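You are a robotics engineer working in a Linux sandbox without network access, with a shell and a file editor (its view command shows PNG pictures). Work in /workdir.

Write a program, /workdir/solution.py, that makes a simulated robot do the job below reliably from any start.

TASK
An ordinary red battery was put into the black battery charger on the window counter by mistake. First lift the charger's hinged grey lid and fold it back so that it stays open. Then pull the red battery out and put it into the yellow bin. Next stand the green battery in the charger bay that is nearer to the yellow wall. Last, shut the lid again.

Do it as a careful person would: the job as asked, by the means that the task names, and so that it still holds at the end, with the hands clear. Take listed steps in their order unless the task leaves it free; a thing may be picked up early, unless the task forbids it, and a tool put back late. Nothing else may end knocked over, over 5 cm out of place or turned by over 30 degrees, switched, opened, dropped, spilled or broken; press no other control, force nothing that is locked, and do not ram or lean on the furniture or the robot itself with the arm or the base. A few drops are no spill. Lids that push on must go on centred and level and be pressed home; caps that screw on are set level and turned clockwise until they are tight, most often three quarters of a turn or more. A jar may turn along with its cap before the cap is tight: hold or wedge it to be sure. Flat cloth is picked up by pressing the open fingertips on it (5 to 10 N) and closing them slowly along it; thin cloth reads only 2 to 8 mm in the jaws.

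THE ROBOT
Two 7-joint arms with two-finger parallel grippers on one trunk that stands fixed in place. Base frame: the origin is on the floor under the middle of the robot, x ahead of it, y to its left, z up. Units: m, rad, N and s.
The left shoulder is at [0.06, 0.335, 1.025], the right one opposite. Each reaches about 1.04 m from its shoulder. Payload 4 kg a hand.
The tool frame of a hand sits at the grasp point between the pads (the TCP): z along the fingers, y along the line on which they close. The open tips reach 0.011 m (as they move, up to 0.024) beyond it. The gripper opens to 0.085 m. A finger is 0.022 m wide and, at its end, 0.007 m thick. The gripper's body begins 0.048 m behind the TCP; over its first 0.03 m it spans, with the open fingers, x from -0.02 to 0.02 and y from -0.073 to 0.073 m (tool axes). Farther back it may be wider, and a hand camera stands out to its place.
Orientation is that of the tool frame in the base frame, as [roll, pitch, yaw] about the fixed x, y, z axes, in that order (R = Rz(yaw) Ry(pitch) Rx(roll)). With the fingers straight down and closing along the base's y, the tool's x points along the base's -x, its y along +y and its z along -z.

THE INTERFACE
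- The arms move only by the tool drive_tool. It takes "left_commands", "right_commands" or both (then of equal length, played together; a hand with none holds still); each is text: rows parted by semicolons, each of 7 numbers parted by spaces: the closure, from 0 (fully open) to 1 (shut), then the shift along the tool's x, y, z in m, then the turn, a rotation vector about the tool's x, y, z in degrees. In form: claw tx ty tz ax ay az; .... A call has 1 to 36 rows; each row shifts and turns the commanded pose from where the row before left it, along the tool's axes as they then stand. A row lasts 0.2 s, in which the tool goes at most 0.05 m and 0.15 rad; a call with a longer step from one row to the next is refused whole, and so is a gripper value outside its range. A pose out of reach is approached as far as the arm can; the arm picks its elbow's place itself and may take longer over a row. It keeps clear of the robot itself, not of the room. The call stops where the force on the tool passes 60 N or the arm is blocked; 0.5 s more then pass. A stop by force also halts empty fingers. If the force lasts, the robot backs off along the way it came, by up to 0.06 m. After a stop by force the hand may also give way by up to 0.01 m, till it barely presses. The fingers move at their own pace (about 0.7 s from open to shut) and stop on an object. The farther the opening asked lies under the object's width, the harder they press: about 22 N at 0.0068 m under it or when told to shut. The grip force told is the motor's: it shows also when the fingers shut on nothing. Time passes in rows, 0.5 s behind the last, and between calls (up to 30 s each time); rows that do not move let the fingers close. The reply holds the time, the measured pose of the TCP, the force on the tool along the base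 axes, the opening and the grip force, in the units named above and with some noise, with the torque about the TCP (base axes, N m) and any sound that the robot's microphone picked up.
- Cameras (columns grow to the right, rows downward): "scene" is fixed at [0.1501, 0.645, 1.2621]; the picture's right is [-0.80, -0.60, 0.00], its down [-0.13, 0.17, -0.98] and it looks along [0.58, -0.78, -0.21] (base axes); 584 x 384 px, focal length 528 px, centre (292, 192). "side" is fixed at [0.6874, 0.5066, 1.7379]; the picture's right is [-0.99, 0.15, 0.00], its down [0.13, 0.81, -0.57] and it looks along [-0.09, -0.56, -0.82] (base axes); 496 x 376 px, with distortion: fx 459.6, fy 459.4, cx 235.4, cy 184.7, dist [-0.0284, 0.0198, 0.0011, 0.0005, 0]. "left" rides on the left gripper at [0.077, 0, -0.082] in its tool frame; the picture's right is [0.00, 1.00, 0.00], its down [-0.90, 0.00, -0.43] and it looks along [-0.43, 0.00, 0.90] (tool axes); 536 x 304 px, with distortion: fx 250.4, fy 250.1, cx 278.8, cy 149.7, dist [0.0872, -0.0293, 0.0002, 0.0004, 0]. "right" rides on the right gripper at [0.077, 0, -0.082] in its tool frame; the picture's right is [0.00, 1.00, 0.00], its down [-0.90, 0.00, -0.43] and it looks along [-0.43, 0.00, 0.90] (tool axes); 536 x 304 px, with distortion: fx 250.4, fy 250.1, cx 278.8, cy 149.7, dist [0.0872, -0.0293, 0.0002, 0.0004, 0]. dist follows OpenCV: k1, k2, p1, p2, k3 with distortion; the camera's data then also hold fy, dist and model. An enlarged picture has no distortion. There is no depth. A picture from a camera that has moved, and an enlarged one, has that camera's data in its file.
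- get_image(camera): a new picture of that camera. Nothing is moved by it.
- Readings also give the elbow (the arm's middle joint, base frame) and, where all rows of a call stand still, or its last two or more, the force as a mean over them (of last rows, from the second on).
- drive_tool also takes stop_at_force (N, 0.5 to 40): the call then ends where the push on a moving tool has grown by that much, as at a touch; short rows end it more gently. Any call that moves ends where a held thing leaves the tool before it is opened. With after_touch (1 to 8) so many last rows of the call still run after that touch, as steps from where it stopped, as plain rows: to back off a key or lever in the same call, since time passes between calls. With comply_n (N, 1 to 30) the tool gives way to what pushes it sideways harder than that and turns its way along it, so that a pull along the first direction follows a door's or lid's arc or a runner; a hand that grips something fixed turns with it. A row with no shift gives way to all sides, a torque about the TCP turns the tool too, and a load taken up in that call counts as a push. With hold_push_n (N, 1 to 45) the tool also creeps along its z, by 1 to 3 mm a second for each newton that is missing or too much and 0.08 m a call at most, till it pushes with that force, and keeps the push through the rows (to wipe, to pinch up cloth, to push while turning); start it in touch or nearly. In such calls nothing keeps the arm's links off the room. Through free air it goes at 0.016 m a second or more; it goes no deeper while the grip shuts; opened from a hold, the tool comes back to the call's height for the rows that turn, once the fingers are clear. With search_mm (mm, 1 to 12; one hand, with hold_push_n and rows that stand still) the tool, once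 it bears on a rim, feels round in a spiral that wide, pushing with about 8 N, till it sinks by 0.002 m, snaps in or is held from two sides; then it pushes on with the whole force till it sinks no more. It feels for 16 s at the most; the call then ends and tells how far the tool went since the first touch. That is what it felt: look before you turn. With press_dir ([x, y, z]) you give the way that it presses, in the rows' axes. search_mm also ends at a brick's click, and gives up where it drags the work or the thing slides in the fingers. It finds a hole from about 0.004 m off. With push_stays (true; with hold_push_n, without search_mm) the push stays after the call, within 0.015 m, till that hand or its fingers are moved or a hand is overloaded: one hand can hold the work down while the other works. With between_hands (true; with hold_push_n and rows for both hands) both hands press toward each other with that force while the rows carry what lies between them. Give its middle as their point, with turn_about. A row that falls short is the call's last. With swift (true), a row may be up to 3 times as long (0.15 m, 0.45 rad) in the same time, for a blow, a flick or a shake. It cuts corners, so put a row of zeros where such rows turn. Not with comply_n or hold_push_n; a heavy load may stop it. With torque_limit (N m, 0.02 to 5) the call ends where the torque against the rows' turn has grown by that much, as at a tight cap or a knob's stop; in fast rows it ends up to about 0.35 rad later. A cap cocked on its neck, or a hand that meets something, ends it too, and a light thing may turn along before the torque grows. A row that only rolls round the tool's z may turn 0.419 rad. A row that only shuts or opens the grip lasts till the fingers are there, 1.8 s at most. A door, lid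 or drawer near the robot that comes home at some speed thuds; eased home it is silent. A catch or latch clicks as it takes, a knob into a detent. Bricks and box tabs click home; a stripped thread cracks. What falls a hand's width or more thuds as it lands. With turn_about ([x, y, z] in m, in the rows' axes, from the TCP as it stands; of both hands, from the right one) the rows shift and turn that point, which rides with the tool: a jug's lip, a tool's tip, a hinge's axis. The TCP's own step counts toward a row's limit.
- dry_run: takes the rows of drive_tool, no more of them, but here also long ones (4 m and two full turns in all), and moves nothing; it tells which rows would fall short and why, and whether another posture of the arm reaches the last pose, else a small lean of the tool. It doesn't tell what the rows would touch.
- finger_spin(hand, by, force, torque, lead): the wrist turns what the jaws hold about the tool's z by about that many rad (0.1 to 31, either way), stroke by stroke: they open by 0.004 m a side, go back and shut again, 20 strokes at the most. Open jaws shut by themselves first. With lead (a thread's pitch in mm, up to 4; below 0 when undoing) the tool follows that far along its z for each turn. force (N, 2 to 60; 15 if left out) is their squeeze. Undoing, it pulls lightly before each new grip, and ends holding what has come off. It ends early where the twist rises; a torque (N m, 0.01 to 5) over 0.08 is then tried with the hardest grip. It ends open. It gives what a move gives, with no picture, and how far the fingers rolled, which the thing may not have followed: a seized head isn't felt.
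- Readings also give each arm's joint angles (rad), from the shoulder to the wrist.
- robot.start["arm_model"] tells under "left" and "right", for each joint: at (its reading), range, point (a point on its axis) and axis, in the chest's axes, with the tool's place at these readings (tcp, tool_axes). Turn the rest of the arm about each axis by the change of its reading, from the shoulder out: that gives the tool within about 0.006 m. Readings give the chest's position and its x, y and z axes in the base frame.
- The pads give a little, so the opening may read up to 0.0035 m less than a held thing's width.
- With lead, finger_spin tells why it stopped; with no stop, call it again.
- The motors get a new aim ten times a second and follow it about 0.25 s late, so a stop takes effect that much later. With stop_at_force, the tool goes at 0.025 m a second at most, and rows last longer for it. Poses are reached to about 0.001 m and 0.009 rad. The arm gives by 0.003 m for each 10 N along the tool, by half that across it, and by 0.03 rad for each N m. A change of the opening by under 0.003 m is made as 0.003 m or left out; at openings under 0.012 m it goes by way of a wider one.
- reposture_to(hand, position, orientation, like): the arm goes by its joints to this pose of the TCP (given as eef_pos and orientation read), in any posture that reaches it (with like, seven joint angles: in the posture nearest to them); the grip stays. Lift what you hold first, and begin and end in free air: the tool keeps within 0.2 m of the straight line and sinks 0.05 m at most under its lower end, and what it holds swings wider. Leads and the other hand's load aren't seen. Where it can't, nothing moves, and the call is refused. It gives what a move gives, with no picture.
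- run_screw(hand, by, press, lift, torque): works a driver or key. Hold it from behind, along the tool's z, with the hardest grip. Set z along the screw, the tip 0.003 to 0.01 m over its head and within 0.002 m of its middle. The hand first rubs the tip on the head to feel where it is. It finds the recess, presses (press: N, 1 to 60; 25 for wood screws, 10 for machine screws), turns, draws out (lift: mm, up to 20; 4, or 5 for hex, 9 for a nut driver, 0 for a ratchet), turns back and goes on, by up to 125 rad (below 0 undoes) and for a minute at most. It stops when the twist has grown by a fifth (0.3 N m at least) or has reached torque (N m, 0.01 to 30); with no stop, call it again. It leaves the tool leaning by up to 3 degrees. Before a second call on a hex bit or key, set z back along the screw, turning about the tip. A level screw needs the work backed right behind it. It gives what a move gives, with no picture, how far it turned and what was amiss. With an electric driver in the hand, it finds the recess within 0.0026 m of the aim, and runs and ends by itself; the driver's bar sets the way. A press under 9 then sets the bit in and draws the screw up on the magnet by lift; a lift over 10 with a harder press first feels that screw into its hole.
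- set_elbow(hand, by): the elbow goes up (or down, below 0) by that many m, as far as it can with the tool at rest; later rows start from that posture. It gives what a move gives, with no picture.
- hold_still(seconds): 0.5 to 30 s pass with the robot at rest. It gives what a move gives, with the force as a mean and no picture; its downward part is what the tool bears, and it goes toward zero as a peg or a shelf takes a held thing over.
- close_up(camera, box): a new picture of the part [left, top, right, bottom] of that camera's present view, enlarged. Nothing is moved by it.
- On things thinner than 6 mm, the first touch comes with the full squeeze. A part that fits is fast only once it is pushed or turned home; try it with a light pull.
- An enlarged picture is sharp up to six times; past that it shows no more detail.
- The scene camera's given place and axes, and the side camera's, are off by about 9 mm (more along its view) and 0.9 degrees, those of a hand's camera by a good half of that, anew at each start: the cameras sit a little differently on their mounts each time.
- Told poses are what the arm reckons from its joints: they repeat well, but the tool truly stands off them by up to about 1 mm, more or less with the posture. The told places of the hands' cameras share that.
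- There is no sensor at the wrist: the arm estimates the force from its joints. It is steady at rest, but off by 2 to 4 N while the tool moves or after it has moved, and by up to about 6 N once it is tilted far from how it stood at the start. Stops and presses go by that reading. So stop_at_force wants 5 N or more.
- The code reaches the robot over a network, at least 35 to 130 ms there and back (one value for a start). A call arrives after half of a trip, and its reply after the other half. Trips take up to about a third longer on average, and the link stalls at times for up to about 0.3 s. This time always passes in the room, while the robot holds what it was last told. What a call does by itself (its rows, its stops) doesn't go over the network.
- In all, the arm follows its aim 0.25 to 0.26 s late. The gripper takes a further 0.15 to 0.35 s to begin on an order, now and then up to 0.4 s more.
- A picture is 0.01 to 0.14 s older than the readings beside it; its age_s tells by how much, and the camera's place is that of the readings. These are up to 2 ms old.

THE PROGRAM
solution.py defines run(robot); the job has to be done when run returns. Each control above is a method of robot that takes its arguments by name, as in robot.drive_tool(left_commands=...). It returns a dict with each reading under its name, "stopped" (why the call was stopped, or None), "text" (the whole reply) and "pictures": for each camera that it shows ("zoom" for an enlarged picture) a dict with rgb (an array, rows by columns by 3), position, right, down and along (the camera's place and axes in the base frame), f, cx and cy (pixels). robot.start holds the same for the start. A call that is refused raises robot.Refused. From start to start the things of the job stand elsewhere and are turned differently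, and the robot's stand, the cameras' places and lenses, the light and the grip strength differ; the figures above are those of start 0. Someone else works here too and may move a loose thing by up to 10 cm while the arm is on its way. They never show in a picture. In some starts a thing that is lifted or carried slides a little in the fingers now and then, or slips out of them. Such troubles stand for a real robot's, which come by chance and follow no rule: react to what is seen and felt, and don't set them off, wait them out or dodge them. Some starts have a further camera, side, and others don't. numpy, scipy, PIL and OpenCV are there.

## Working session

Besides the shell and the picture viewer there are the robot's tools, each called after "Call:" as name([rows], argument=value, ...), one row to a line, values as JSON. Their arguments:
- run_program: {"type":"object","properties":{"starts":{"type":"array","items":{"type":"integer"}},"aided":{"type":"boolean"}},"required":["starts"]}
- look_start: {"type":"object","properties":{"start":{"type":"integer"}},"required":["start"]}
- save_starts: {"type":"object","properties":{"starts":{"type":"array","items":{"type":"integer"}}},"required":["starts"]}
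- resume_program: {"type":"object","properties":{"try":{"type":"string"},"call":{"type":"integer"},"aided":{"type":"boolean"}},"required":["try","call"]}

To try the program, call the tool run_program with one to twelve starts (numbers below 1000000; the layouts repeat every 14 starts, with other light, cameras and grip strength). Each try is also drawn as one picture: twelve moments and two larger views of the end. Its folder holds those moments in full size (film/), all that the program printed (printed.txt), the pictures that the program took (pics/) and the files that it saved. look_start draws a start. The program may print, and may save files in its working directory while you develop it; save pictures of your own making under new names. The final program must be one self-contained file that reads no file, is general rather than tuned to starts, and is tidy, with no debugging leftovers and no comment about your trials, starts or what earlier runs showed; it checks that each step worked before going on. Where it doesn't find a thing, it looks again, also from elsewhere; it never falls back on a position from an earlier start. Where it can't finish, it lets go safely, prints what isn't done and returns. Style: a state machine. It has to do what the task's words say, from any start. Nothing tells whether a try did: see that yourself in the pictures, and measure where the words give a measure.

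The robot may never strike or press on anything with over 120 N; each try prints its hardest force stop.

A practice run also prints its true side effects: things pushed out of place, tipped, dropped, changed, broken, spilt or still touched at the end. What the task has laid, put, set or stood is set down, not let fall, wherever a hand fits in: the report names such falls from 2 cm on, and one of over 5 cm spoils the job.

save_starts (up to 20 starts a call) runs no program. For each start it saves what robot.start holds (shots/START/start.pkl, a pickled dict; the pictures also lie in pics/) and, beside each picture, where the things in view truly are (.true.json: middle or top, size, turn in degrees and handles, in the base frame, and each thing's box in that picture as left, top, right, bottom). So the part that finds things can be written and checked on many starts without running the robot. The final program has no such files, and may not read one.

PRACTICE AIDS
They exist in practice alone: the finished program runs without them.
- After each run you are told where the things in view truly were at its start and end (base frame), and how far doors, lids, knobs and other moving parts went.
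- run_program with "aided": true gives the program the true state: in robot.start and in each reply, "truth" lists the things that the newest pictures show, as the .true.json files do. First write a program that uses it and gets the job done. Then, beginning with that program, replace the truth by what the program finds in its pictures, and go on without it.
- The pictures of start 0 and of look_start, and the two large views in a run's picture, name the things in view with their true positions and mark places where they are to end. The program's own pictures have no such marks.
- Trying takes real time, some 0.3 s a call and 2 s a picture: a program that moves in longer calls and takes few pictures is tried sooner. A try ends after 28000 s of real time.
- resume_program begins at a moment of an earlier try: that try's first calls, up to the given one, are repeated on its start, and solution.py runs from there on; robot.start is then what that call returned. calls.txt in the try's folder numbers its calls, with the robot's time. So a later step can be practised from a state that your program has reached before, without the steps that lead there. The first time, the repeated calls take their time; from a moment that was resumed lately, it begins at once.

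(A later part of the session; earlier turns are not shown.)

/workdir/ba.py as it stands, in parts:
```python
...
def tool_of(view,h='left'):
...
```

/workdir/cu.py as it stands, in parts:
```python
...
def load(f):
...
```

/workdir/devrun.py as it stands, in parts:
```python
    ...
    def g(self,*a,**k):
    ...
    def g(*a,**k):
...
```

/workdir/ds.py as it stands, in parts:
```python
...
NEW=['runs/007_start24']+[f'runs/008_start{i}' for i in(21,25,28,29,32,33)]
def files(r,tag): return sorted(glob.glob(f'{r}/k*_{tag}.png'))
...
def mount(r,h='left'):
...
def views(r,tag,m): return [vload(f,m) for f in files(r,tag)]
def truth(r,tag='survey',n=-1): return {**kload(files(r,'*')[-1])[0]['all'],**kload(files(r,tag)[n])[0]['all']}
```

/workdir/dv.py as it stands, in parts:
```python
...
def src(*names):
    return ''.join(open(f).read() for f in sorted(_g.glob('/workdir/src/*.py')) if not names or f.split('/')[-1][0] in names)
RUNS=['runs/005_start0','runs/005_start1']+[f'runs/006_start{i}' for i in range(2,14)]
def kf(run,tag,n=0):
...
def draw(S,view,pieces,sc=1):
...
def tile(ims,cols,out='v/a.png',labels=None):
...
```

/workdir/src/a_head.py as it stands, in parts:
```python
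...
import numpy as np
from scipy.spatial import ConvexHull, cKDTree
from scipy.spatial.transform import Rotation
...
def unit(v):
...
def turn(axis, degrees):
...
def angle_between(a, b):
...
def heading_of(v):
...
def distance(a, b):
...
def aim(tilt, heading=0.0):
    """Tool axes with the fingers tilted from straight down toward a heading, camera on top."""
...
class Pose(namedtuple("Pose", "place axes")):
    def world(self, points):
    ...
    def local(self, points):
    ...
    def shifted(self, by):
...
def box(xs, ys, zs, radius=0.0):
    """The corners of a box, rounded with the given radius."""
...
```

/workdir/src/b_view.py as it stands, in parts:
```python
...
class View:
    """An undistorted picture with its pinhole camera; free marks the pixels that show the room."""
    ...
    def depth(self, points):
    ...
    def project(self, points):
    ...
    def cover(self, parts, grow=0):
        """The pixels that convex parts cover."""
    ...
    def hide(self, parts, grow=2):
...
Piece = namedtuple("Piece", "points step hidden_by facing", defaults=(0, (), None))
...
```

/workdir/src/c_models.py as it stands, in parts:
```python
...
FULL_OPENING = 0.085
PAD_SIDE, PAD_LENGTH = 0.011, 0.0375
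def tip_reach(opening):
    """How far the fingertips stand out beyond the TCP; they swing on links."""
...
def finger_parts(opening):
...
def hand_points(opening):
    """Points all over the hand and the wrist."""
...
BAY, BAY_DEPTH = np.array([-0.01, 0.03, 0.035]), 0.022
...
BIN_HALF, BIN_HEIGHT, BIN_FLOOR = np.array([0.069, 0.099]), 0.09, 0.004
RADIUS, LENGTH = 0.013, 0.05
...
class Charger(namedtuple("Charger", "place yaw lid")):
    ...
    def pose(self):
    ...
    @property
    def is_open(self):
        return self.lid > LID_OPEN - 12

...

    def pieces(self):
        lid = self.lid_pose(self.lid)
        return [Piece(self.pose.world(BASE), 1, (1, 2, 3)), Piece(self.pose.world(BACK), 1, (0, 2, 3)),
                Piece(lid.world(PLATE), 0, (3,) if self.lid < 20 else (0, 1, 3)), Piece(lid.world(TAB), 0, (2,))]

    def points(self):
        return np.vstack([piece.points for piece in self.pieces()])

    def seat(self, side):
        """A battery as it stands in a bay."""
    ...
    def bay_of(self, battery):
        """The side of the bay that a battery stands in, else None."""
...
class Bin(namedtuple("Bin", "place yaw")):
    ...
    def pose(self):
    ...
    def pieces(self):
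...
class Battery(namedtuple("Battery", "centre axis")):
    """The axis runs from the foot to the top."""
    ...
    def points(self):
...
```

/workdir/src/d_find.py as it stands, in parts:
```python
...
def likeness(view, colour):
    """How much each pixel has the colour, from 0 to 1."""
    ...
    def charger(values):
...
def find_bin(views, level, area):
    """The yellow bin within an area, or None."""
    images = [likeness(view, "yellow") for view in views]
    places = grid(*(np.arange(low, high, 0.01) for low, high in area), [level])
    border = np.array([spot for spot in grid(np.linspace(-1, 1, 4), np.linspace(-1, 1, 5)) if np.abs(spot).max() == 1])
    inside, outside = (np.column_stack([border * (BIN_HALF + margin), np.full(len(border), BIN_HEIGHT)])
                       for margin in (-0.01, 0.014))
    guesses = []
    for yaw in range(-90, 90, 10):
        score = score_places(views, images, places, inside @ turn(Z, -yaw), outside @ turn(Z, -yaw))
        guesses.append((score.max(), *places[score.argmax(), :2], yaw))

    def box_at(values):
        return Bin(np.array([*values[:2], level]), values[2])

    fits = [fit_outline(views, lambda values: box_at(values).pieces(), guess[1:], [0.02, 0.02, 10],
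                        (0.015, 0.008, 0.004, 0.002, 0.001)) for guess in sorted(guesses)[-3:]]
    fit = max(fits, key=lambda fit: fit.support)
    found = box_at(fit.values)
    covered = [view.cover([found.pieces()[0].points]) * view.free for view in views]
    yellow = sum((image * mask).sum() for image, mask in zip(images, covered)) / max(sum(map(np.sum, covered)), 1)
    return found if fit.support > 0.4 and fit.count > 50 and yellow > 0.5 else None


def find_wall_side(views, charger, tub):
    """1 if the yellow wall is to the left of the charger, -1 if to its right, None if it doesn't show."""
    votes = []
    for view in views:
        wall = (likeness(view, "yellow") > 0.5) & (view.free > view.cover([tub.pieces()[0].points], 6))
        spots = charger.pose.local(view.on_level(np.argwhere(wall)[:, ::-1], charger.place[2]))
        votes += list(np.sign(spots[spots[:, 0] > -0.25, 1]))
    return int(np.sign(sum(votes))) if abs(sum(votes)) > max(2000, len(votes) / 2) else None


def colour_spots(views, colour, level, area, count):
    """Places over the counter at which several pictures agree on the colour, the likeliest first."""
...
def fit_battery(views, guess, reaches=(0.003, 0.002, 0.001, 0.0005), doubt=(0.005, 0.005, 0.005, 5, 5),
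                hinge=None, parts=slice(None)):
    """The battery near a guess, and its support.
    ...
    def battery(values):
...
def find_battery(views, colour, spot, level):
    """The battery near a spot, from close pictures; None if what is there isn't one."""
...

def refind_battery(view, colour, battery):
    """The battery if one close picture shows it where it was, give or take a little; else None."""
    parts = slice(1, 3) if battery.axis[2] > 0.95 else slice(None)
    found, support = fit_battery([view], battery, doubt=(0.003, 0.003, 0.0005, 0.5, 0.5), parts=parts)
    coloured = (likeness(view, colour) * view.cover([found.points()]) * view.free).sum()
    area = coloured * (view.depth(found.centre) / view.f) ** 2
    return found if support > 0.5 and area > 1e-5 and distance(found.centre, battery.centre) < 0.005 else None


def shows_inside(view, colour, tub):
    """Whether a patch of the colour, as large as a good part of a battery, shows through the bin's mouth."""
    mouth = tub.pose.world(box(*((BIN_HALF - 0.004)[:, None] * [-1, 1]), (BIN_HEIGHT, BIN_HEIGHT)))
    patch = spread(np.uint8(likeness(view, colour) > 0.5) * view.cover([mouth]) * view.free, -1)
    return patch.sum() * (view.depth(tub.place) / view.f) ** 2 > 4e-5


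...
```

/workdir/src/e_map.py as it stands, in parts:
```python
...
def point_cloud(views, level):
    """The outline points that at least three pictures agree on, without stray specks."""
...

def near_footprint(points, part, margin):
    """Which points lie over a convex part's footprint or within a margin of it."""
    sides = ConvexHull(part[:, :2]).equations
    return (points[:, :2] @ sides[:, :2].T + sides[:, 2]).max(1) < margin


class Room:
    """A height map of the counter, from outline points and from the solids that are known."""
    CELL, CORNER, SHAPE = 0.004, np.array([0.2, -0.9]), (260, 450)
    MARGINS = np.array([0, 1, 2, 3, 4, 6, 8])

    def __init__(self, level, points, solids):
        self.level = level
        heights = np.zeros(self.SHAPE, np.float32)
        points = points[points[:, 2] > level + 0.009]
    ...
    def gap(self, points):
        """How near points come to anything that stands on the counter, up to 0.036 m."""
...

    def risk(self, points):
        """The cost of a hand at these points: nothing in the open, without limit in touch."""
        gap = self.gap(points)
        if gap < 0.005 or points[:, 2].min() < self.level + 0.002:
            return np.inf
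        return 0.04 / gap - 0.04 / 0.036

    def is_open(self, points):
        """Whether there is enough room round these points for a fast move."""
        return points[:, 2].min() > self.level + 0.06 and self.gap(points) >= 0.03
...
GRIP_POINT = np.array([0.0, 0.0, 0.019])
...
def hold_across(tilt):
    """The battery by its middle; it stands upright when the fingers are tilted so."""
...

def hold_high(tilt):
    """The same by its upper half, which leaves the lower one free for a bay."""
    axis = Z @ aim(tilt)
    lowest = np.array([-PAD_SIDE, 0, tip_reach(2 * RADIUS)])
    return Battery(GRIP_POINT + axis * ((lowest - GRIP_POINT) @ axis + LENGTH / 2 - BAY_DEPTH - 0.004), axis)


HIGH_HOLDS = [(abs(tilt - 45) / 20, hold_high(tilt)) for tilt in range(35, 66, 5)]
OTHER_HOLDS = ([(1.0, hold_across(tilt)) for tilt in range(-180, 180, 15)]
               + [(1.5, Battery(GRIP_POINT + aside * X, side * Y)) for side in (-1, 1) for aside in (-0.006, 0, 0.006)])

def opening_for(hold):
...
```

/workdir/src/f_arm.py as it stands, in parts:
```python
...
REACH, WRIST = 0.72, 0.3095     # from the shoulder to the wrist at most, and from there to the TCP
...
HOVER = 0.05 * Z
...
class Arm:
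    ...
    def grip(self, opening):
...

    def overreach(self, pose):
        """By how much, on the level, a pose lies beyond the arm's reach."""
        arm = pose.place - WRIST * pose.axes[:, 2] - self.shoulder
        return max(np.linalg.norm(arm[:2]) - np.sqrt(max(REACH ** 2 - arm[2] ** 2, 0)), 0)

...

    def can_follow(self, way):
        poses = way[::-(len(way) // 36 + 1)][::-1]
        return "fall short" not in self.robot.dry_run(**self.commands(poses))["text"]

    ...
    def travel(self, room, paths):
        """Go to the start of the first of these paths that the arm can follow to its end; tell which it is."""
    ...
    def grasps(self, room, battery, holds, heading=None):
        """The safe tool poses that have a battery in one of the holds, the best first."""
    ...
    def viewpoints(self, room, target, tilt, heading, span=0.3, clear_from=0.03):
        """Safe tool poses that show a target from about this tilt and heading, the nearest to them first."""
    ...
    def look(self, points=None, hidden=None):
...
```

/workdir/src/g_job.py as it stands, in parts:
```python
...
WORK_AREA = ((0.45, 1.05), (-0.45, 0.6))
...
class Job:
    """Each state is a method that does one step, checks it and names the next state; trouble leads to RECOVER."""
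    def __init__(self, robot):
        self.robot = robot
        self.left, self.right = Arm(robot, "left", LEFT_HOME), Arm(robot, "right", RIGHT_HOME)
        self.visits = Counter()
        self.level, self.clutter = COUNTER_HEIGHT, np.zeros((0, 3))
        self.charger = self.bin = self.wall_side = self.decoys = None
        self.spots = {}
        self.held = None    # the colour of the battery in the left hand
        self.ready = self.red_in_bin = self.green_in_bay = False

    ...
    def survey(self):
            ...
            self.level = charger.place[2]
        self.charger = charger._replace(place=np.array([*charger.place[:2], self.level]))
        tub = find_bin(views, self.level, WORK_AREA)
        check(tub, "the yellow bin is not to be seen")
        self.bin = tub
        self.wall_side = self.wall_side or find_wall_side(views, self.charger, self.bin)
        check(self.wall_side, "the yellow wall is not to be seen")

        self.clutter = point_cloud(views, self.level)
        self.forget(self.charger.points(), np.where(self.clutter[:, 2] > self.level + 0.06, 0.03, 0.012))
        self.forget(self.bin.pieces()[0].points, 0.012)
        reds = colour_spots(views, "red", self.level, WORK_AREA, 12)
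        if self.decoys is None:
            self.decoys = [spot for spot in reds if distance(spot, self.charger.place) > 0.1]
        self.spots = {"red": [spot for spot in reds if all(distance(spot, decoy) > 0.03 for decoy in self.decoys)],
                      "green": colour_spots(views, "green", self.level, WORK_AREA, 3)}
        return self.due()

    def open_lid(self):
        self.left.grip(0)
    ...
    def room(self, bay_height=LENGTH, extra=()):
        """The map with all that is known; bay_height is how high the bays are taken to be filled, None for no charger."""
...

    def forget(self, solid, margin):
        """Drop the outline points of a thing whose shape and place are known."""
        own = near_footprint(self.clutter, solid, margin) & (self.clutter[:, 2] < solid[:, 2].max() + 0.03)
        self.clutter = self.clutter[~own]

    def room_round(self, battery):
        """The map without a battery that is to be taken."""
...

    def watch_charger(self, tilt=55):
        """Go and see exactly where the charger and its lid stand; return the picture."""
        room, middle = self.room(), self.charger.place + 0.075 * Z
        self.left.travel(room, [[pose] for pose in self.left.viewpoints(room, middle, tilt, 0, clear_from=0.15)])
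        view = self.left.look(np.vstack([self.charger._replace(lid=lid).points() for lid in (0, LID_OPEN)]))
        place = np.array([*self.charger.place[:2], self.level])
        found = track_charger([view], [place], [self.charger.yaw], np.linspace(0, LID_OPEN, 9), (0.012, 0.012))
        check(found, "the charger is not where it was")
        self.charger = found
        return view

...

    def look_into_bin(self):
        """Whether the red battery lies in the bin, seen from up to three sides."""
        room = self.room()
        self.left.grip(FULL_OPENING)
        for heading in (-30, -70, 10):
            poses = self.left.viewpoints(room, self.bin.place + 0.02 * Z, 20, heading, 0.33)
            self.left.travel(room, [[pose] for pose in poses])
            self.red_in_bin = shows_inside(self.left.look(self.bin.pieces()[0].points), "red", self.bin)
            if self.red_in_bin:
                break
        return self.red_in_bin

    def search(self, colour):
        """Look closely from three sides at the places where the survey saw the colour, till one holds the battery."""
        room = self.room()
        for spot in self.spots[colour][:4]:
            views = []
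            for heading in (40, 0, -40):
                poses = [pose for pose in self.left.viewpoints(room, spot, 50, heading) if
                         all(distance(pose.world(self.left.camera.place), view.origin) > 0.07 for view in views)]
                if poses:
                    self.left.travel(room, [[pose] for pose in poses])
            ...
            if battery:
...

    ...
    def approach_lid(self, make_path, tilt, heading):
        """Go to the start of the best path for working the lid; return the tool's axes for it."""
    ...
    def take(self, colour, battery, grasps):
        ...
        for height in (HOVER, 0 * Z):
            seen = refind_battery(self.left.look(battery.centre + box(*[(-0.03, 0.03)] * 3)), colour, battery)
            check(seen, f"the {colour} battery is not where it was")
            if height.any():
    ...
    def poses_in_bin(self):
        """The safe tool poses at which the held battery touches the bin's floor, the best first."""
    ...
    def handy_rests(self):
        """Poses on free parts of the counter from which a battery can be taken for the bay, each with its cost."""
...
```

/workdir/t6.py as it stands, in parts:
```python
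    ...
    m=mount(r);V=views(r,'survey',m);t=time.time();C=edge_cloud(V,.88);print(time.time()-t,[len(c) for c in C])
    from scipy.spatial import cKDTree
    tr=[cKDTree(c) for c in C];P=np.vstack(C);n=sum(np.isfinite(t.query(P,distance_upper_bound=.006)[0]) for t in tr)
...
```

```bash
cd /workdir && cat > t11.py <<'EOF'
from ds import *
class Fake:
    start=pickle.load(open('shots/0/start.pkl','rb'));Refused=Exception
C=pickle.load(open('clouds.pkl','rb'));G='rechargeable battery'
def job(r,tag='survey'):
    T=truth(r,tag);j=Job(Fake);P=C[r,tag];j.clutter=P[cKDTree(P).query_ball_point(P,.015,return_length=True)>=18]
    j.charger=Charger(np.array(T['battery charger']['centre'])-[0,0,.044],0,T['battery charger lid']['now']);j.bin=Bin(np.array([*T['parts bin']['centre'][:2],.88]),T['parts bin']['yaw']+90);j.wall_side=1
    j.forget(j.charger.points(),np.where(j.clutter[:,2]>.94,.03,.012));j.forget(j.bin.pieces()[0].points,.012)
    j.left.reading=dict(Fake.start);j.T=T;return j
def th(R): return round(angle_between(R[:,2],-Z)),round(heading_of(R[:,2])),round(R[2,0],1)
if __name__=='__main__':
  for r in NEW:
    j=job(r);T=j.T;t=time.time();print(r[-2:],j.charger.place[:2],j.bin.place[:2],j.bin.yaw,T[G]['centre'])
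    j.left.reading['left_opening']=0;j.left.travel=lambda room,paths:(print('   n',len(paths),[th(p[0].axes) for p in paths[:2]],end=''),0)[1]
    j.approach_lid(lifting_path,65,0);j.charger=j.charger._replace(lid=100.);j.approach_lid(shutting_path,62,-12);print(round(time.time()-t,1))
    for b in(j.charger.seat(1),Battery(np.array(T[G]['centre']),Z)):
        t=time.time();room=j.room_round(b);g=j.left.grasps(room,b,HIGH_HOLDS);print('   grasp',len(g),[(round(x.cost,2),th(x.pose.axes),round(room.gap(x.pose.world(hand_points(.05))),3)) for x in g[:2]],round(time.time()-t,1))
    t=time.time();j.left.load=hold_high(45);j.left.reading['left_opening']=.0256;P=j.poses_in_bin();room=j.room();print('   bin',len(P),[(th(p.axes),j.bin.pose.local(p.place).round(3).tolist(),round(room.gap(p.world(hand_points(.05))),3)) for p in P[:1]],round(time.time()-t,1))
    t=time.time();R=j.handy_rests();print('   rests',len(R),[(round(c,1),b.centre[:2].round(2).tolist()) for c,b in R if b.axis[2]>.9],round(time.time()-t,1))
    j.left.load=None;t=time.time()
    for a in((j.charger.place+.075*Z,55,0,.3,.15),(j.bin.place+.09*Z,40,-20,.28),(j.bin.place+.02*Z,20,-30,.33),(j.bin.place+.02*Z,20,-70,.33),(j.bin.place+.02*Z,20,10,.33),*[(np.array(T[G]['centre']),50,h) for h in(40,0,-40)]):
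        v=j.left.viewpoints(room,*a);print(len(v),th(v[0].axes)[:2] if v else '',end=' | ')
    print(round(time.time()-t,1))
EOF
python3 t11.py; cat > t12.py <<'EOF'
from ds import *
import ba
M=pickle.load(open('m1.pkl','rb'));G='rechargeable battery'
def V(r,tag,w,n=0):
    d,c=kf(r,tag,n)
    if d is None: return None
    v=View(c,M[r]);v.tool=Pose(*ba.tool_of(v,'left'));v.hide([v.tool.world(q) for q in finger_parts(w)],int(.013*v.f));v.T={**kf(r,'survey',1)[0]['all'],**d['all']};return v
for r in RUNS:
    out=[]
    for tag,n,c,w in(('redover','battery','red',.05),('redheld','battery','red',.026),('greennearz',G,'green',.05),('greenheldz',G,'green',.026)):
        v=V(r,tag,w)
        if v is None: continue
        b=Battery(np.array(v.T[n]['centre']),Z);f=refind_battery(v,c,b._replace(centre=b.centre+[.002,-.002,0]));g=refind_battery(v,c,b._replace(centre=b.centre+[.0,-.012,0]))
        s=fit_battery([v],b,doubt=(0.003, 0.003, 0.0005, 0.5, 0.5),parts=slice(1,3))[1];area=(likeness(v,c)*v.cover([b.points()])*v.free).sum()*(v.depth(b.centre)/v.f)**2
        out.append((f and ((f.centre-b.centre)*1000).round(1)[:2].tolist(),g is None,round(s,2),round(area*1e6)))
    o2=[]
    for tag in('binover','binned'):
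        v=V(r,tag,.05)
        if v is not None:
            if tag=='binover': v.hide([Battery(np.array(v.T['battery']['centre']),Z).points()],12)
            o2.append(shows_inside(v,'red',Bin(np.array([*v.T['parts bin']['centre'][:2],.88]),v.T['parts bin']['yaw']+90)))
    print(r[-2:],*out,*o2)
EOF
python3 t12.py
```

```text
24 [0.898 0.07 ] [ 0.611 -0.112] -82.0 [0.736, 0.224, 0.905]
   n 10 [(65, 0, np.float64(0.9)), (69, 0, np.float64(0.9))]   n 2 [(66, -12, np.float64(0.9)), (66, -24, np.float64(0.9))]0.2
   grasp 53 [(np.float64(0.37), (45, -20, np.float64(0.7)), np.float64(0.028)), (np.float64(0.4), (45, -10, np.float64(0.7)), np.float64(0.028))] 0.1
   grasp 0 [] 0.0
   bin 18 [((25, -90, np.float64(0.4)), [0.016, 0.001, 0.061], np.float64(0.02))] 0.2
   rests 10 [(np.float64(0.8), [0.75, 0.08]), (np.float64(1.6), [0.77, 0.15]), (np.float64(0.9), [0.76, 0.01]), (np.float64(0.6), [0.68, 0.08])] 0.5
49 (55, 0) | 88 (40, -20) | 84 (20, -30) | 84 (20, -70) | 84 (25, 10) | 82 (50, 50) | 82 (35, -10) | 82 (45, -40) | 0.3
21 [0.848 0.17 ] [ 0.591 -0.081] 268.0 [0.796, 0.295, 0.905]
   n 14 [(65, 0, np.float64(0.9)), (65, 12, np.float64(0.9))]   n 15 [(62, -12, np.float64(0.9)), (62, -24, np.float64(0.9))]0.2
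   grasp 81 [(np.float64(0.31), (45, -10, np.float64(0.7)), np.float64(0.028)), (np.float64(0.47), (45, 0, np.float64(0.7)), np.float64(0.028))] 0.0
   grasp 2 [(np.float64(4.11), (45, 10, np.float64(0.7)), np.float64(0.008)), (np.float64(6.24), (35, 0, np.float64(0.6)), np.float64(0.006))] 0.0
   bin 22 [((15, -90, np.float64(0.3)), [0.001, 0.0, 0.061], np.float64(0.032))] 0.2
   rests 14 [(np.float64(0.4), [0.7, 0.18]), (np.float64(0.0), [0.71, 0.11]), (np.float64(1.4), [0.72, 0.25]), (np.float64(0.0), [0.64, 0.14])] 0.6
74 (55, 0) | 103 (40, -20) | 102 (20, -30) | 102 (20, -70) | 102 (20, 10) | 91 (50, 40) | 91 (45, 0) | 91 (50, -40) | 0.3
25 [0.848 0.12 ] [ 0.588 -0.179] -82.0 [0.772, 0.27, 0.905]
   n 13 [(65, 0, np.float64(0.9)), (65, 12, np.float64(0.9))]   n 15 [(62, -12, np.float64(0.9)), (62, -24, np.float64(0.9))]0.2
   grasp 76 [(np.float64(0.36), (45, -10, np.float64(0.7)), np.float64(0.028)), (np.float64(0.42), (45, -20, np.float64(0.7)), np.float64(0.028))] 0.0
   grasp 24 [(np.float64(4.16), (50, 40, np.float64(0.8)), np.float64(0.009)), (np.float64(4.48), (45, 30, np.float64(0.7)), np.float64(0.008))] 0.0
   bin 12 [((25, -60, np.float64(0.4)), [0.016, -0.001, 0.061], np.float64(0.02))] 0.1
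   rests 14 [(np.float64(0.1), [0.72, 0.12]), (np.float64(0.1), [0.72, 0.05]), (np.float64(1.3), [0.72, 0.19]), (np.float64(0.3), [0.65, 0.12])] 0.5
68 (55, 0) | 78 (40, -20) | 78 (20, -30) | 78 (20, -70) | 78 (25, 0) | 91 (50, 40) | 91 (40, 0) | 91 (45, -40) | 0.2
28 [0.898 0.12 ] [ 0.627 -0.043] -73.0 [0.829, 0.221, 0.905]
   n 8 [(65, -12, np.float64(0.9)), (61, 0, np.float64(0.9))]   n 6 [(62, -12, np.float64(0.9)), (62, -24, np.float64(0.9))]0.2
   grasp 57 [(np.float64(0.35), (45, -10, np.float64(0.7)), np.float64(0.028)), (np.float64(0.44), (45, -20, np.float64(0.7)), np.float64(0.028))] 0.0
   grasp 10 [(np.float64(2.92), (35, -60, np.float64(0.6)), np.float64(0.015)), (np.float64(3.34), (35, -50, np.float64(0.6)), np.float64(0.012))] 0.0
   bin 30 [((15, -60, np.float64(0.3)), [0.001, 0.0, 0.061], np.float64(0.027))] 0.2
   rests 4 [(np.float64(1.2), [0.76, 0.14]), (np.float64(2.9), [0.69, 0.14]), (np.float64(1.1), [0.77, 0.07])] 0.5
52 (55, 0) | 103 (40, -20) | 98 (20, -30) | 98 (20, -70) | 98 (20, 10) | 67 (50, 40) | 67 (45, 10) | 67 (45, -40) | 0.2
29 [0.848 0.17 ] [ 0.579 -0.016] 196.0 [0.682, 0.182, 0.905]
   n 7 [(61, 12, np.float64(0.9)), (61, -12, np.float64(0.9))]   n 15 [(62, -12, np.float64(0.9)), (62, -24, np.float64(0.9))]0.2
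   grasp 81 [(np.float64(0.31), (45, -10, np.float64(0.7)), np.float64(0.028)), (np.float64(0.47), (45, 0, np.float64(0.7)), np.float64(0.028))] 0.0
   grasp 35 [(np.float64(1.45), (45, -10, np.float64(0.7)), np.float64(0.016)), (np.float64(1.6), (40, -10, np.float64(0.6)), np.float64(0.017))] 0.0
   bin 68 [((5, -15, np.float64(0.1)), [-0.005, 0.003, 0.06], np.float64(0.024))] 0.2
   rests 9 [(np.float64(0.9), [0.71, 0.14]), (np.float64(1.4), [0.72, 0.26]), (np.float64(0.2), [0.61, 0.17]), (np.float64(1.7), [0.73, 0.07])] 0.6
74 (55, 0) | 125 (40, -20) | 118 (20, -30) | 118 (20, -70) | 118 (20, 10) | 132 (50, 40) | 132 (50, 0) | 132 (50, -30) | 0.3
32 [0.848 0.12 ] [ 0.584 -0.139] 99.0 [0.649, 0.126, 0.905]
   n 11 [(65, 24, np.float64(0.9)), (61, 0, np.float64(0.9))]   n 15 [(62, -12, np.float64(0.9)), (62, -24, np.float64(0.9))]0.2
   grasp 76 [(np.float64(0.36), (45, -10, np.float64(0.7)), np.float64(0.028)), (np.float64(0.42), (45, -20, np.float64(0.7)), np.float64(0.028))] 0.0
   grasp 79 [(np.float64(0.36), (45, -10, np.float64(0.7)), np.float64(0.03)), (np.float64(0.51), (45, 10, np.float64(0.7)), np.float64(0.035))] 0.1
   bin 17 [((15, -60, np.float64(0.3)), [-0.001, -0.0, 0.061], np.float64(0.021))] 0.2
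   rests 9 [(np.float64(0.0), [0.71, 0.08]), (np.float64(1.5), [0.71, 0.2]), (np.float64(0.1), [0.64, 0.07])] 0.5
68 (55, 0) | 87 (40, -20) | 86 (20, -30) | 86 (20, -70) | 86 (25, 10) | 139 (50, 40) | 139 (50, 0) | 139 (50, -40) | 0.3
33 [0.848 0.17 ] [ 0.579 -0.128] 70.0 [0.585, 0.207, 0.905]
   n 13 [(65, 0, np.float64(0.9)), (65, 12, np.float64(0.9))]   n 15 [(62, -12, np.float64(0.9)), (62, -24, np.float64(0.9))]0.2
   grasp 79 [(np.float64(0.31), (45, -10, np.float64(0.7)), np.float64(0.028)), (np.float64(0.47), (45, 0, np.float64(0.7)), np.float64(0.028))] 0.0
   grasp 99 [(np.float64(0.66), (45, -20, np.float64(0.7)), np.float64(0.024)), (np.float64(0.98), (50, -20, np.float64(0.8)), np.float64(0.023))] 0.1
   bin 10 [((25, -90, np.float64(0.4)), [-0.016, 0.001, 0.061], np.float64(0.02))] 0.2
   rests 16 [(np.float64(0.1), [0.71, 0.16]), (np.float64(1.1), [0.72, 0.23]), (np.float64(0.0), [0.72, 0.09]), (np.float64(0.5), [0.65, 0.2])] 0.6
74 (55, 0) | 91 (40, -20) | 94 (20, -30) | 94 (20, -70) | 94 (25, 10) | 164 (50, 40) | 164 (50, 0) | 164 (50, -40) | 0.3
t0 (None, True, 0.94, 0) (None, True, 0.88, 0) (None, True, 0.86, 0) (None, True, 0.9, 0) False False
t1 (None, True, 0.96, 0) (None, True, 0.79, 0) (None, True, 0.93, 0) (None, True, 0.95, 0) False False
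t2 (None, True, 0.92, 0) (None, True, 0.79, 0) (None, True, 0.96, 0) (None, True, 0.94, 0) False False
t3 (None, True, 1.0, 0) (None, True, 0.82, 0) (None, True, 0.96, 0) (None, True, 1.0, 0) False True
t4 (None, True, 0.93, 0) (None, True, 0.84, 0) (None, True, 0.98, 0) (None, True, 0.96, 0) False True
t5 (None, True, 1.0, 0) (None, True, 0.92, 0) (None, True, 0.99, 0) (None, True, 0.93, 0) False True
t6 (None, True, 0.93, 0) (None, True, 0.84, 1) (None, True, 0.92, 0) (None, True, 0.96, 0) False False
t7 (None, True, 0.87, 0) (None, True, 0.81, 0) (None, True, 0.97, 0) (None, True, 1.0, 0) False True
t8 (None, True, 0.96, 0) (None, True, 0.82, 0) (None, True, 0.95, 0) (None, True, 0.91, 0) False False
t9 (None, True, 1.0, 0) (None, True, 0.97, 0) (None, True, 0.97, 0) (None, True, 0.99, 0) False False
10 (None, True, 1.0, 0) (None, True, 0.77, 0) (None, True, 0.85, 0) False False
11 (None, True, 0.96, 0) (None, True, 0.77, 0) (None, True, 0.93, 0) (None, True, 0.98, 0) False True
12 (None, True, 0.85, 0) (None, True, 0.86, 0) (None, True, 0.95, 0) (None, True, 0.98, 0) False False
13 (None, True, 0.87, 0) (None, True, 0.78, 0) (None, True, 0.97, 0) (None, True, 0.95, 0) False False
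```

```bash
cd /workdir && cat > t13.py <<'EOF'
from t11 import *
ims=[]
for r in (NEW[0],NEW[1],NEW[2],NEW[3]):
    j=job(r);T=j.T;j.charger=j.charger._replace(lid=100.);b=Battery(np.array(T[G]['centre']),Z);room=j.room_round(b);print(r,b.centre,[ (n,T[n]['centre'],T[n]['size'],T[n].get('yaw')) for n in('bulb rack','bulb tester')])
    for t in(15,20,25,30,35,45,55):
        hold=hold_high(t);row=[]
        for h in range(-90,91,10):
            R=aim(t,h);p=Pose(b.centre-R@hold.centre,R);row.append(f"{room.gap(p.world(hand_points(.05)))*1000:3.0f}"+('*' if j.left.overreach(p.shifted(HOVER)) else ' '))
        print(t,''.join(row))
    h=room.heights[:,:,0];im=cv2.applyColorMap(np.uint8(np.clip((h-.88)/.17,0,1)*255),cv2.COLORMAP_JET);im[h==0]=255
    im=cv2.resize(im,None,fx=5,fy=5,interpolation=cv2.INTER_NEAREST);u=((b.centre[:2]-Room.CORNER)/Room.CELL*5)[::-1];cv2.circle(im,tuple(np.int32(u).tolist()),16,(0,0,0),2)
    u=np.int32(u);ims.append(im[u[1]-200:u[1]+150,u[0]-180:u[0]+180][::-1,::-1].copy())
    V=views(r,'survey',mount(r))[8];c=np.int32(V.project(b.centre));q=cv2.copyMakeBorder(draw(S,V,None),100,100,100,100,0)[c[1]+100-80:c[1]+100+95,c[0]+100-90:c[0]+100+90];ims.append(cv2.resize(q,None,fx=2,fy=2))
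tile(ims,4)
EOF
python3 t13.py
```

```text
runs/007_start24 [0.736 0.224 0.905] [('bulb rack', [0.668, 0.3, 0.897], [0.233, 0.053, 0.034], -90.0), ('bulb tester', [0.888, 0.34, 0.921], [0.16, 0.14, 0.082], -90.0)]
15   0*  0   0   0   0   0   0   0   0   0   0   0   0   0   0   0   0*  0*  0*
20   0   0   0   0   0   0   0   0   0   0   0   0   0   0   0   0   0   0*  0*
25   0   0   0   0   0   0   0   0   0   0   0   0   0   0   0   0   0   0*  0*
30   0   0   0   0   0   0   0   0   0   0   0   0   0   0   0   0   0   0*  0*
35   0   0   0   0   0   0   0   0   0   0   0   0   0   0   0   0   0   0*  0*
45   0   0   0   0   0   0   0   0   0   0   0   0   0   0   0   0   0   0*  0*
55   0   0   0   0   0   0   0   0   0   0   0   0   0   0   0   0   0   0*  0*
runs/008_start21 [0.796 0.295 0.905] [('bulb rack', [0.618, 0.4, 0.897], [0.233, 0.053, 0.034], -90.0), ('bulb tester', [0.838, 0.44, 0.921], [0.16, 0.14, 0.082], -90.0)]
15   4*  4*  4*  4*  4*  4   4   4   7   7   1   4   0   0*  0*  0*  0*  0*  4*
20   4*  4*  4*  4*  4   4   4   4   4   7   3   4   0   0   0   0*  0*  0*  4*
25   4*  4*  4*  4   4   4   4   4   4   7   4   4   0   0   0   0*  0*  0*  4*
30   4*  4*  4*  4   4   4   4   2   4   6   4   4   0   0   0   4   0*  0*  4*
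35   0*  4*  4   4   4   4   0   0   3   6   4   4   0   0   0   3   0*  0*  4*
45   0*  0*  0   0   0   0   0   0   0   4   8   4   0   0   0   0   0*  0*  4*
55   0*  0*  0   0   0   0   0   0   0   0   0   4   2   0   0   0   0   0*  0*
runs/008_start25 [0.772 0.27  0.905] [('bulb rack', [0.618, 0.35, 0.897], [0.233, 0.053, 0.034], -90.0), ('bulb tester', [0.838, 0.39, 0.921], [0.16, 0.14, 0.082], -90.0)]
15   4*  4*  0*  0   0   0   0   0   0   0   0   0   8   8   7   7*  4*  0*  0*
20   4*  4*  1   0   0   0   0   0   0   0   0   0   8   8   7   7   4*  0*  0*
25   4*  2*  0   0   0   0   0   0   0   0   0   4   8   8   7   7   4*  1*  0*
30   4*  0*  0   0   0   0   0   0   0   0   0   4   8   8   7   7   4*  1*  0*
35   0*  0*  0   0   0   0   0   0   0   0   0   4   8   8   7   7   5*  2*  0*
45   0*  0   0   0   0   0   0   0   0   0   0   0   8   8   5   6   6   4*  0*
55   0*  0   0   0   0   0   0   0   0   0   0   0   3   4   6   5   8   4*  1*
runs/008_start28 [0.829 0.221 0.905] [('bulb rack', [0.668, 0.35, 0.897], [0.233, 0.053, 0.034], -90.0), ('bulb tester', [0.888, 0.39, 0.921], [0.16, 0.14, 0.082], -90.0)]
15  14* 16* 24* 23* 22* 22* 16*  8*  4*  0*  0*  4*  0*  0*  0*  4*  4*  8* 12*
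20  14* 16* 24* 25* 24* 20* 12   8   4   4   1   4*  0*  0*  0*  1*  4*  8* 12*
25  15* 16* 24* 27* 23* 15   9   7   5   4   3   4   3   0*  0*  0*  4*  8* 12*
30  16* 16* 24* 21* 18  12   5   9   6   4   4   4   2   0   0*  0*  6*  8* 12*
35  16* 16* 16* 15  12   7   0  10   7   4   4   4   2   0   0*  0*  6*  8* 12*
45   0*  0*  4   5   6   0   0   0   0   0   4   4   0   0   1   0*  5*  4*  4*
55   0*  0*  0   0   0   0   0   0   0   0   0   4   0   0   0   2*  0*  0*  0*
```

View /workdir/v/a.png

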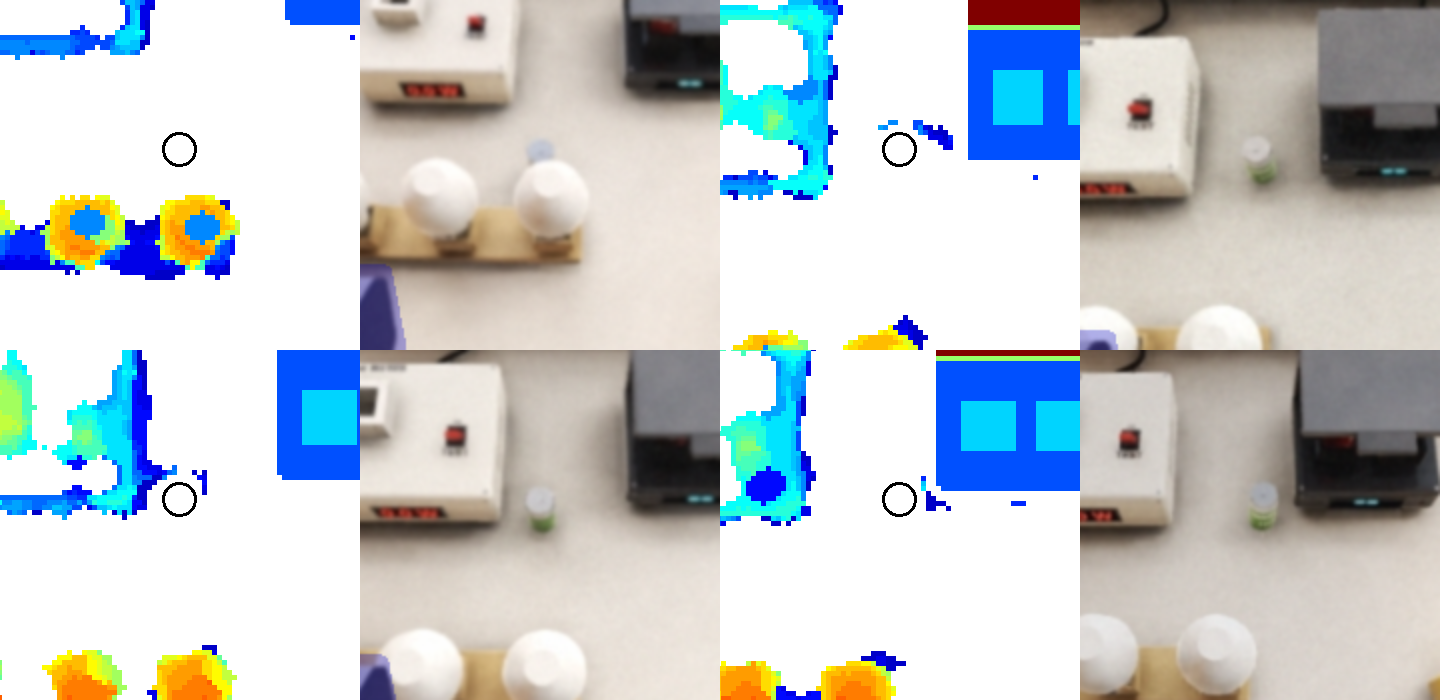

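```bash
cd /workdir && cat > t14.py <<'EOF'
from t11 import *
ims=[]
for r in NEW:
    j=job(r);T=j.T;b=Battery(np.array(T[G]['centre']),Z);V=views(r,'survey',mount(r))
    for mode in(0,1):
        if mode:
            for v in V: v.hide([b.points()],1)
            j.clutter=point_cloud(V,.88);j.forget(j.charger.points(),np.where(j.clutter[:,2]>.94,.03,.012))
        P=j.clutter;d=np.linalg.norm(P[:,:2]-b.centre[:2],axis=1)-RADIUS;h=P[:,2]-.88
        print(r[-2:],mode,[(lo,int(((d>lo/1e3)&(d<=hi/1e3)&(h>.009)).sum()),int(1e3*h[(d>lo/1e3)&(d<=hi/1e3)].max(initial=0))) for lo,hi in((-13,4),(4,9),(9,13),(13,18),(18,24),(24,30))])
EOF
python3 t14.py
```

```text
24 0 [(-13, 30, 55), (4, 0, 0), (9, 0, 0), (13, 0, 0), (18, 0, 0), (24, 20, 105)]
24 1 [(-13, 0, 0), (4, 0, 0), (9, 0, 0), (13, 0, 0), (18, 0, 0), (24, 1, 99)]
21 0 [(-13, 353, 55), (4, 31, 55), (9, 20, 45), (13, 5, 30), (18, 4, 15), (24, 7, 25)]
21 1 [(-13, 0, 0), (4, 0, 0), (9, 1, 10), (13, 4, 15), (18, 8, 15), (24, 5, 15)]
25 0 [(-13, 244, 55), (4, 42, 55), (9, 13, 40), (13, 9, 15), (18, 23, 30), (24, 91, 60)]
25 1 [(-13, 0, 0), (4, 0, 0), (9, 0, 0), (13, 0, 5), (18, 18, 50), (24, 90, 60)]
28 0 [(-13, 268, 55), (4, 56, 55), (9, 7, 55), (13, 4, 20), (18, 2, 10), (24, 1, 10)]
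28 1 [(-13, 0, 0), (4, 0, 0), (9, 0, 5), (13, 2, 10), (18, 3, 10), (24, 0, 0)]
29 0 [(-13, 277, 55), (4, 8, 50), (9, 2, 10), (13, 0, 5), (18, 0, 5), (24, 0, 0)]
29 1 [(-13, 0, 0), (4, 0, 0), (9, 0, 5), (13, 2, 10), (18, 2, 10), (24, 0, 0)]
32 0 [(-13, 251, 55), (4, 7, 45), (9, 3, 15), (13, 0, 5), (18, 0, 5), (24, 0, 0)]
32 1 [(-13, 0, 0), (4, 0, 0), (9, 0, 0), (13, 0, 5), (18, 0, 5), (24, 0, 0)]
33 0 [(-13, 281, 50), (4, 14, 50), (9, 0, 5), (13, 0, 5), (18, 0, 5), (24, 3, 15)]
33 1 [(-13, 0, 0), (4, 0, 0), (9, 0, 0), (13, 0, 5), (18, 1, 10), (24, 2, 10)]
```

```bash
cd /workdir && python3 - <<'EOF'
def sub(p,*pairs):
    p='/workdir/src/'+p;s=open(p).read()
    for a,b in pairs:
        assert s.count(a)==1,(p,a,s.count(a));s=s.replace(a,b)
    open(p,'w').write(s)
open('/workdir/ed.py','w').write('''def sub(p,*pairs):
    p='/workdir/src/'+p;s=open(p).read()
    for a,b in pairs:
        assert s.count(a)==1,(p,a,s.count(a));s=s.replace(a,b)
    open(p,'w').write(s)
def cut(p,a,b,new=''):
    p='/workdir/src/'+p;s=open(p).read();i=s.index(a);k=s.index(b,i) if b else len(s);open(p,'w').write(s[:i]+new+s[k:])
''')
from ed import *
cut('e_map.py','def near_footprint','class Room')
sub('a_head.py',("from scipy.spatial import ConvexHull, cKDTree","from scipy.spatial import cKDTree"))
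cut('e_map.py','def hold_high','HIGH_HOLDS','''def hold_high(tilt, free=BAY_DEPTH + 0.004):
    """The same by its upper part, which leaves so much of it free under the fingertips."""
    axis = Z @ aim(tilt)
    lowest = np.array([-PAD_SIDE * np.sign(tilt), 0, tip_reach(2 * RADIUS)])
    return Battery(GRIP_POINT + axis * ((lowest - GRIP_POINT) @ axis + LENGTH / 2 - free), axis)


# Holds with their costs: those that reach into a bay, and the others.
''')
sub('e_map.py',("OTHER_HOLDS = ([(1.0, hold_across(tilt)) for tilt in range(-180, 180, 15)]\n","OTHER_HOLDS = ([(cost, hold_high(tilt, free)) for cost, free in ((0.5, 0.026), (1.0, 0.033)) for tilt in range(-30, 31, 5)]\n               + [(1.0, hold_across(tilt)) for tilt in range(-180, 180, 15)]\n"))
cut('e_map.py','    def risk(self','    def is_open','''    def risk(self, points):
        """The cost of a hand at these points: nothing in the open, without limit in touch."""
        low = points[:, 2] < self.level + 0.055
        gaps = np.array([self.gap(part) for part in (points[low], points[~low]) if len(part)])
        if gaps.min() < 0.004 or points[:, 2].min() < self.level + 0.002:
            return np.inf
        return float((0.03 / gaps - 0.03 / 0.036).sum())

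''')
cut('f_arm.py','    def overreach','    def can_follow','''    def to_wrist(self, pose):
        return pose.place - WRIST * pose.axes[:, 2] - self.shoulder

    def overreach(self, pose):
        """By how much, on the level, a pose lies beyond the arm's reach."""
        x, y, z = self.to_wrist(pose)
        return max(np.hypot(x, y) - np.sqrt(max(REACH ** 2 - z ** 2, 0)), 0)

    def drawn_in(self, pose):
        """A pose brought within reach: by leaning the hand while it is steep, then by coming nearer."""
        outward = unit(self.to_wrist(pose) * [1, 1, 0])
        while self.overreach(pose) and pose.axes[:, 2] @ outward < 0.5:
            pose = Pose(pose.place, turn(np.cross(outward, Z), 1) @ pose.axes)
        return pose.shifted(-self.overreach(pose) * outward)

''')
cut('d_find.py','def refind_battery','def shows_inside','''def refind_battery(view, battery):
    """The battery if one close picture shows it where it was, give or take a little; else None."""
    parts = slice(1, 3) if battery.axis[2] > 0.95 else slice(None)
    found, support = fit_battery([view], battery, doubt=(0.003, 0.003, 0.0005, 0.5, 0.5), parts=parts)
    return found if support > 0.55 and distance(found.centre, battery.centre) < 0.005 else None


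''')
cut('g_job.py','        self.clutter = point_cloud(views','        reds =')
sub('g_job.py',('''"green": colour_spots(views, "green", self.level, WORK_AREA, 3)}
''','''"green": colour_spots(views, "green", self.level, WORK_AREA, 3)}
        self.views = views
        self.map_clutter(self.charger, self.bin)
'''),("        self.spots = {}\n","        self.views, self.spots = [], {}\n"),
("seen = refind_battery(self.left.look(battery.centre + box(*[(-0.03, 0.03)] * 3)), colour, battery)","seen = refind_battery(self.left.look(battery.centre + box(*[(-0.03, 0.03)] * 3)), battery)"),
("self.bin.pieces()[0].points), \"red\"","self.bin.points()), \"red\""))
cut('g_job.py','    def forget(self','    def watch_charger','''    def map_clutter(self, *known):
        """Map what the survey's pictures show, leaving out the things whose shapes and places are known."""
        for view in self.views:
            view.hide([thing.points() for thing in known])
        self.clutter = point_cloud(self.views, self.level)

    def room_round(self, battery):
        """The map without a battery that is to be taken."""
        if self.charger.bay_of(battery):
            return self.room(0)
        self.map_clutter(battery)
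        return self.room(BAY_DEPTH)

''')
cut('g_job.py','    def look_into_bin','    def search','''    def look_into_bin(self):
        """Whether the red battery shows in the bin from straight above."""
        room = self.room()
        self.left.grip(FULL_OPENING)
        self.left.travel(room, [[pose] for pose in self.left.viewpoints(room, self.bin.place + 0.02 * Z, 20, -30, 0.33)])
        self.red_in_bin = shows_inside(self.left.look(self.bin.points()), "red", self.bin)
        return self.red_in_bin

''')
sub('c_models.py',('''    def pieces(self):
        return [Piece(self.pose.world(box(*(BIN_HALF[:, None] * [-1, 1]), (0, BIN_HEIGHT))))]
''','''    def points(self):
        return self.pose.world(box(*(BIN_HALF[:, None] * [-1, 1]), (0, BIN_HEIGHT)))
'''))
sub('d_find.py',("lambda values: box_at(values).pieces()","lambda values: [Piece(box_at(values).points())]"),("[found.pieces()[0].points]","[found.points()]"),("[tub.pieces()[0].points]","[tub.points()]"))
EOF
cat > t15.py <<'EOF'
from ds import *
class Fake:
    start=pickle.load(open('shots/0/start.pkl','rb'));Refused=Exception
G='rechargeable battery'
def job(r,tag='survey'):
    T=truth(r,tag);j=Job(Fake);j.views=views(r,tag,mount(r))
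    j.charger=Charger(np.array(T['battery charger']['centre'])-[0,0,.044],0,T['battery charger lid']['now']);j.bin=Bin(np.array([*T['parts bin']['centre'][:2],.88]),T['parts bin']['yaw']+90);j.wall_side=1
    for v in j.views: v.hide([j.charger.points(),j.bin.points()])
    j.left.reading=dict(Fake.start);j.T=T;j.charger=j.charger._replace(lid=100.);return j
def th(R): return round(angle_between(R[:,2],-Z)),round(heading_of(R[:,2])),round(float(R[2,0]),1)
def show(room,g): return [(round(float(x.cost),2),th(x.pose.axes),round(float(room.gap(x.pose.world(hand_points(opening_for(x.hold))))),3),opening_for(x.hold)) for x in g[:2]]
if __name__=='__main__':
  for r in NEW:
   for tag,ins,n,c in(('survey','standing',G,'green'),('lostred','lyingred','battery','red'),('lostgreen','lyinggreen',G,'green')):
    if not files(r,ins): continue
    j=job(r,tag);T=truth(r,ins)
    b=Battery(np.array(j.T[G]['centre']),Z) if tag=='survey' else find_battery(views(r,ins,mount(r))[1::2],c,np.array(T[n]['centre']),.88)
    if b is None: print(r[-2:],tag,'not found',T[n]['centre']);continue
    room=j.room_round(b);t=time.time();g=j.left.grasps(room,b,HIGH_HOLDS);o=j.left.grasps(room,b,OTHER_HOLDS)
    print(r[-2:],tag,b.centre.round(3),b.axis.round(1),'H',len(g),show(room,g)[:1],'O',len(o),show(room,o)[:1],round(time.time()-t,1))
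EOF
python3 t15.py
```

```text
24 survey [0.736 0.224 0.905] [0. 0. 1.] H 0 [] O 15 [(2.94, (5, 0, 0.1), 0.015, 0.05)] 0.3
24 lostred [0.728 0.122 0.893] [ 1.  -0.1 -0. ] H 0 [] O 4 [(3.41, (18, 26, 0.3), 0.014, 0.05)] 0.1
24 lostgreen [0.791 0.141 0.905] [0. 0. 1.] H 42 [(1.31, (35, 0, 0.6), 0.024, 0.05)] O 144 [(1.18, (20, 0, 0.3), 0.032, 0.05)] 0.1
21 survey [0.796 0.295 0.905] [0. 0. 1.] H 38 [(2.26, (45, 20, 0.7), 0.013, 0.05)] O 180 [(2.36, (20, 50, 0.3), 0.023, 0.05)] 0.2
21 lostred [0.729 0.164 0.893] [-0.7 -0.8  0. ] H 4 [(3.22, (30, 49, -0.5), 0.03, 0.05)] O 22 [(2.47, (45, 49, 0.7), 0.024, 0.05)] 0.1
21 lostgreen [0.768 0.133 0.893] [0.4 0.9 0. ] H 0 [] O 8 [(8.4, (50, -22, 0.8), 0.004, 0.074)] 0.1
25 survey [0.772 0.27  0.905] [0. 0. 1.] H 31 [(1.57, (45, 70, 0.7), 0.029, 0.05)] O 105 [(2.13, (30, 60, 0.5), 0.024, 0.05)] 0.2
25 lostred [0.837 0.149 0.939] [-0. -0. -1.] H 0 [] O 8 [(14.39, (45, -10, 0.7), 0.004, 0.05)] 0.0
25 lostgreen [0.825 0.235 0.905] [0. 0. 1.] H 40 [(3.18, (40, -30, 0.6), 0.014, 0.05)] O 113 [(2.82, (30, -50, 0.5), 0.02, 0.05)] 0.1
28 survey [0.829 0.221 0.905] [0. 0. 1.] H 25 [(2.62, (35, -60, 0.6), 0.015, 0.05)] O 70 [(2.46, (30, -50, 0.5), 0.018, 0.05)] 0.1
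28 lostred [0.759 0.102 0.893] [-1.   0.1 -0. ] H 0 [] O 0 [] 0.1
28 lostgreen [0.768 0.171 0.893] [-0.8  0.6 -0. ] H 0 [] O 3 [(3.85, (15, -37, 0.3), 0.015, 0.05)] 0.1
29 survey [0.682 0.182 0.905] [0. 0. 1.] H 48 [(1.8, (45, -10, 0.7), 0.016, 0.05)] O 691 [(1.33, (10, -50, 0.2), 0.036, 0.05)] 0.4
29 lostred [0.908 0.042 0.893] [-1.   0.2  0. ] H 0 [] O 0 [] 0.1
29 lostgreen [0.705 0.129 0.893] [-1.  -0.3 -0. ] H 0 [] O 29 [(2.24, (10, -75, 0.0), 0.036, 0.05)] 0.1
32 survey [0.649 0.126 0.905] [0. 0. 1.] H 85 [(1.21, (45, 0, 0.7), 0.018, 0.05)] O 797 [(1.24, (20, -40, 0.3), 0.029, 0.05)] 0.4
32 lostred [0.715 0.134 0.893] [-0.8  0.6 -0. ] H 0 [] O 17 [(3.48, (10, 51, 0.2), 0.021, 0.074)] 0.1
32 lostgreen [ 0.733 -0.032  0.892] [-0.9 -0.  -0.5] H 0 [] O 2 [(9.18, (17, -36, 0.2), 0.004, 0.05)] 0.1
33 survey [0.585 0.207 0.905] [0. 0. 1.] H 108 [(0.68, (45, -10, 0.7), 0.022, 0.05)] O 985 [(1.54, (5, 140, -0.1), 0.032, 0.05)] 0.5
33 lostred [0.695 0.159 0.893] [-1.   0.2  0. ] H 2 [(10.29, (25, -14, -0.4), 0.005, 0.05)] O 72 [(3.02, (40, 76, 0.6), 0.036, 0.074)] 0.1
33 lostgreen [ 0.676 -0.008  0.893] [0.2 1.  0. ] H 0 [] O 0 [] 0.1
```

```bash
cd /workdir && cat > t16.py <<'EOF'
from t15 import *
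ims=[]
for k,tag,ins,n,c in((3,'lostred','lyingred','battery','red'),(4,'lostred','lyingred','battery','red'),(6,'lostgreen','lyinggreen',G,'green'),(1,'lostgreen','lyinggreen',G,'green'),(5,'lostgreen','lyinggreen',G,'green'),(0,'lostred','lyingred','battery','red')):
    r=NEW[k];j=job(r,tag);T=truth(r,ins);W=views(r,ins,mount(r));b=find_battery(W[1::2],c,np.array(T[n]['centre']),.88);room=j.room_round(b)
    h=room.heights[:,:,0];im=cv2.applyColorMap(np.uint8(np.clip((h-.88)/.1,0,1)*255),cv2.COLORMAP_JET);im[h==0]=255
    im=cv2.resize(im,None,fx=5,fy=5,interpolation=cv2.INTER_NEAREST);f=lambda p:np.int32(((p[...,:2]-Room.CORNER)/Room.CELL*5)[...,::-1]);cv2.polylines(im,[cv2.convexHull(f(b.points()).copy())],True,(0,0,0),1)
    u=f(b.centre);ims.append(im[u[1]-130:u[1]+130,u[0]-150:u[0]+150][::-1,::-1].copy())
    V=W[2];c=np.int32(V.project(b.centre));q=cv2.copyMakeBorder(draw(S,V,None),100,100,100,100,0)[c[1]+100-65:c[1]+100+65,c[0]+100-75:c[0]+100+75];ims.append(cv2.resize(q,None,fx=2,fy=2))
tile(ims,4)
EOF
python3 t16.py
```

```text
(no output)
```

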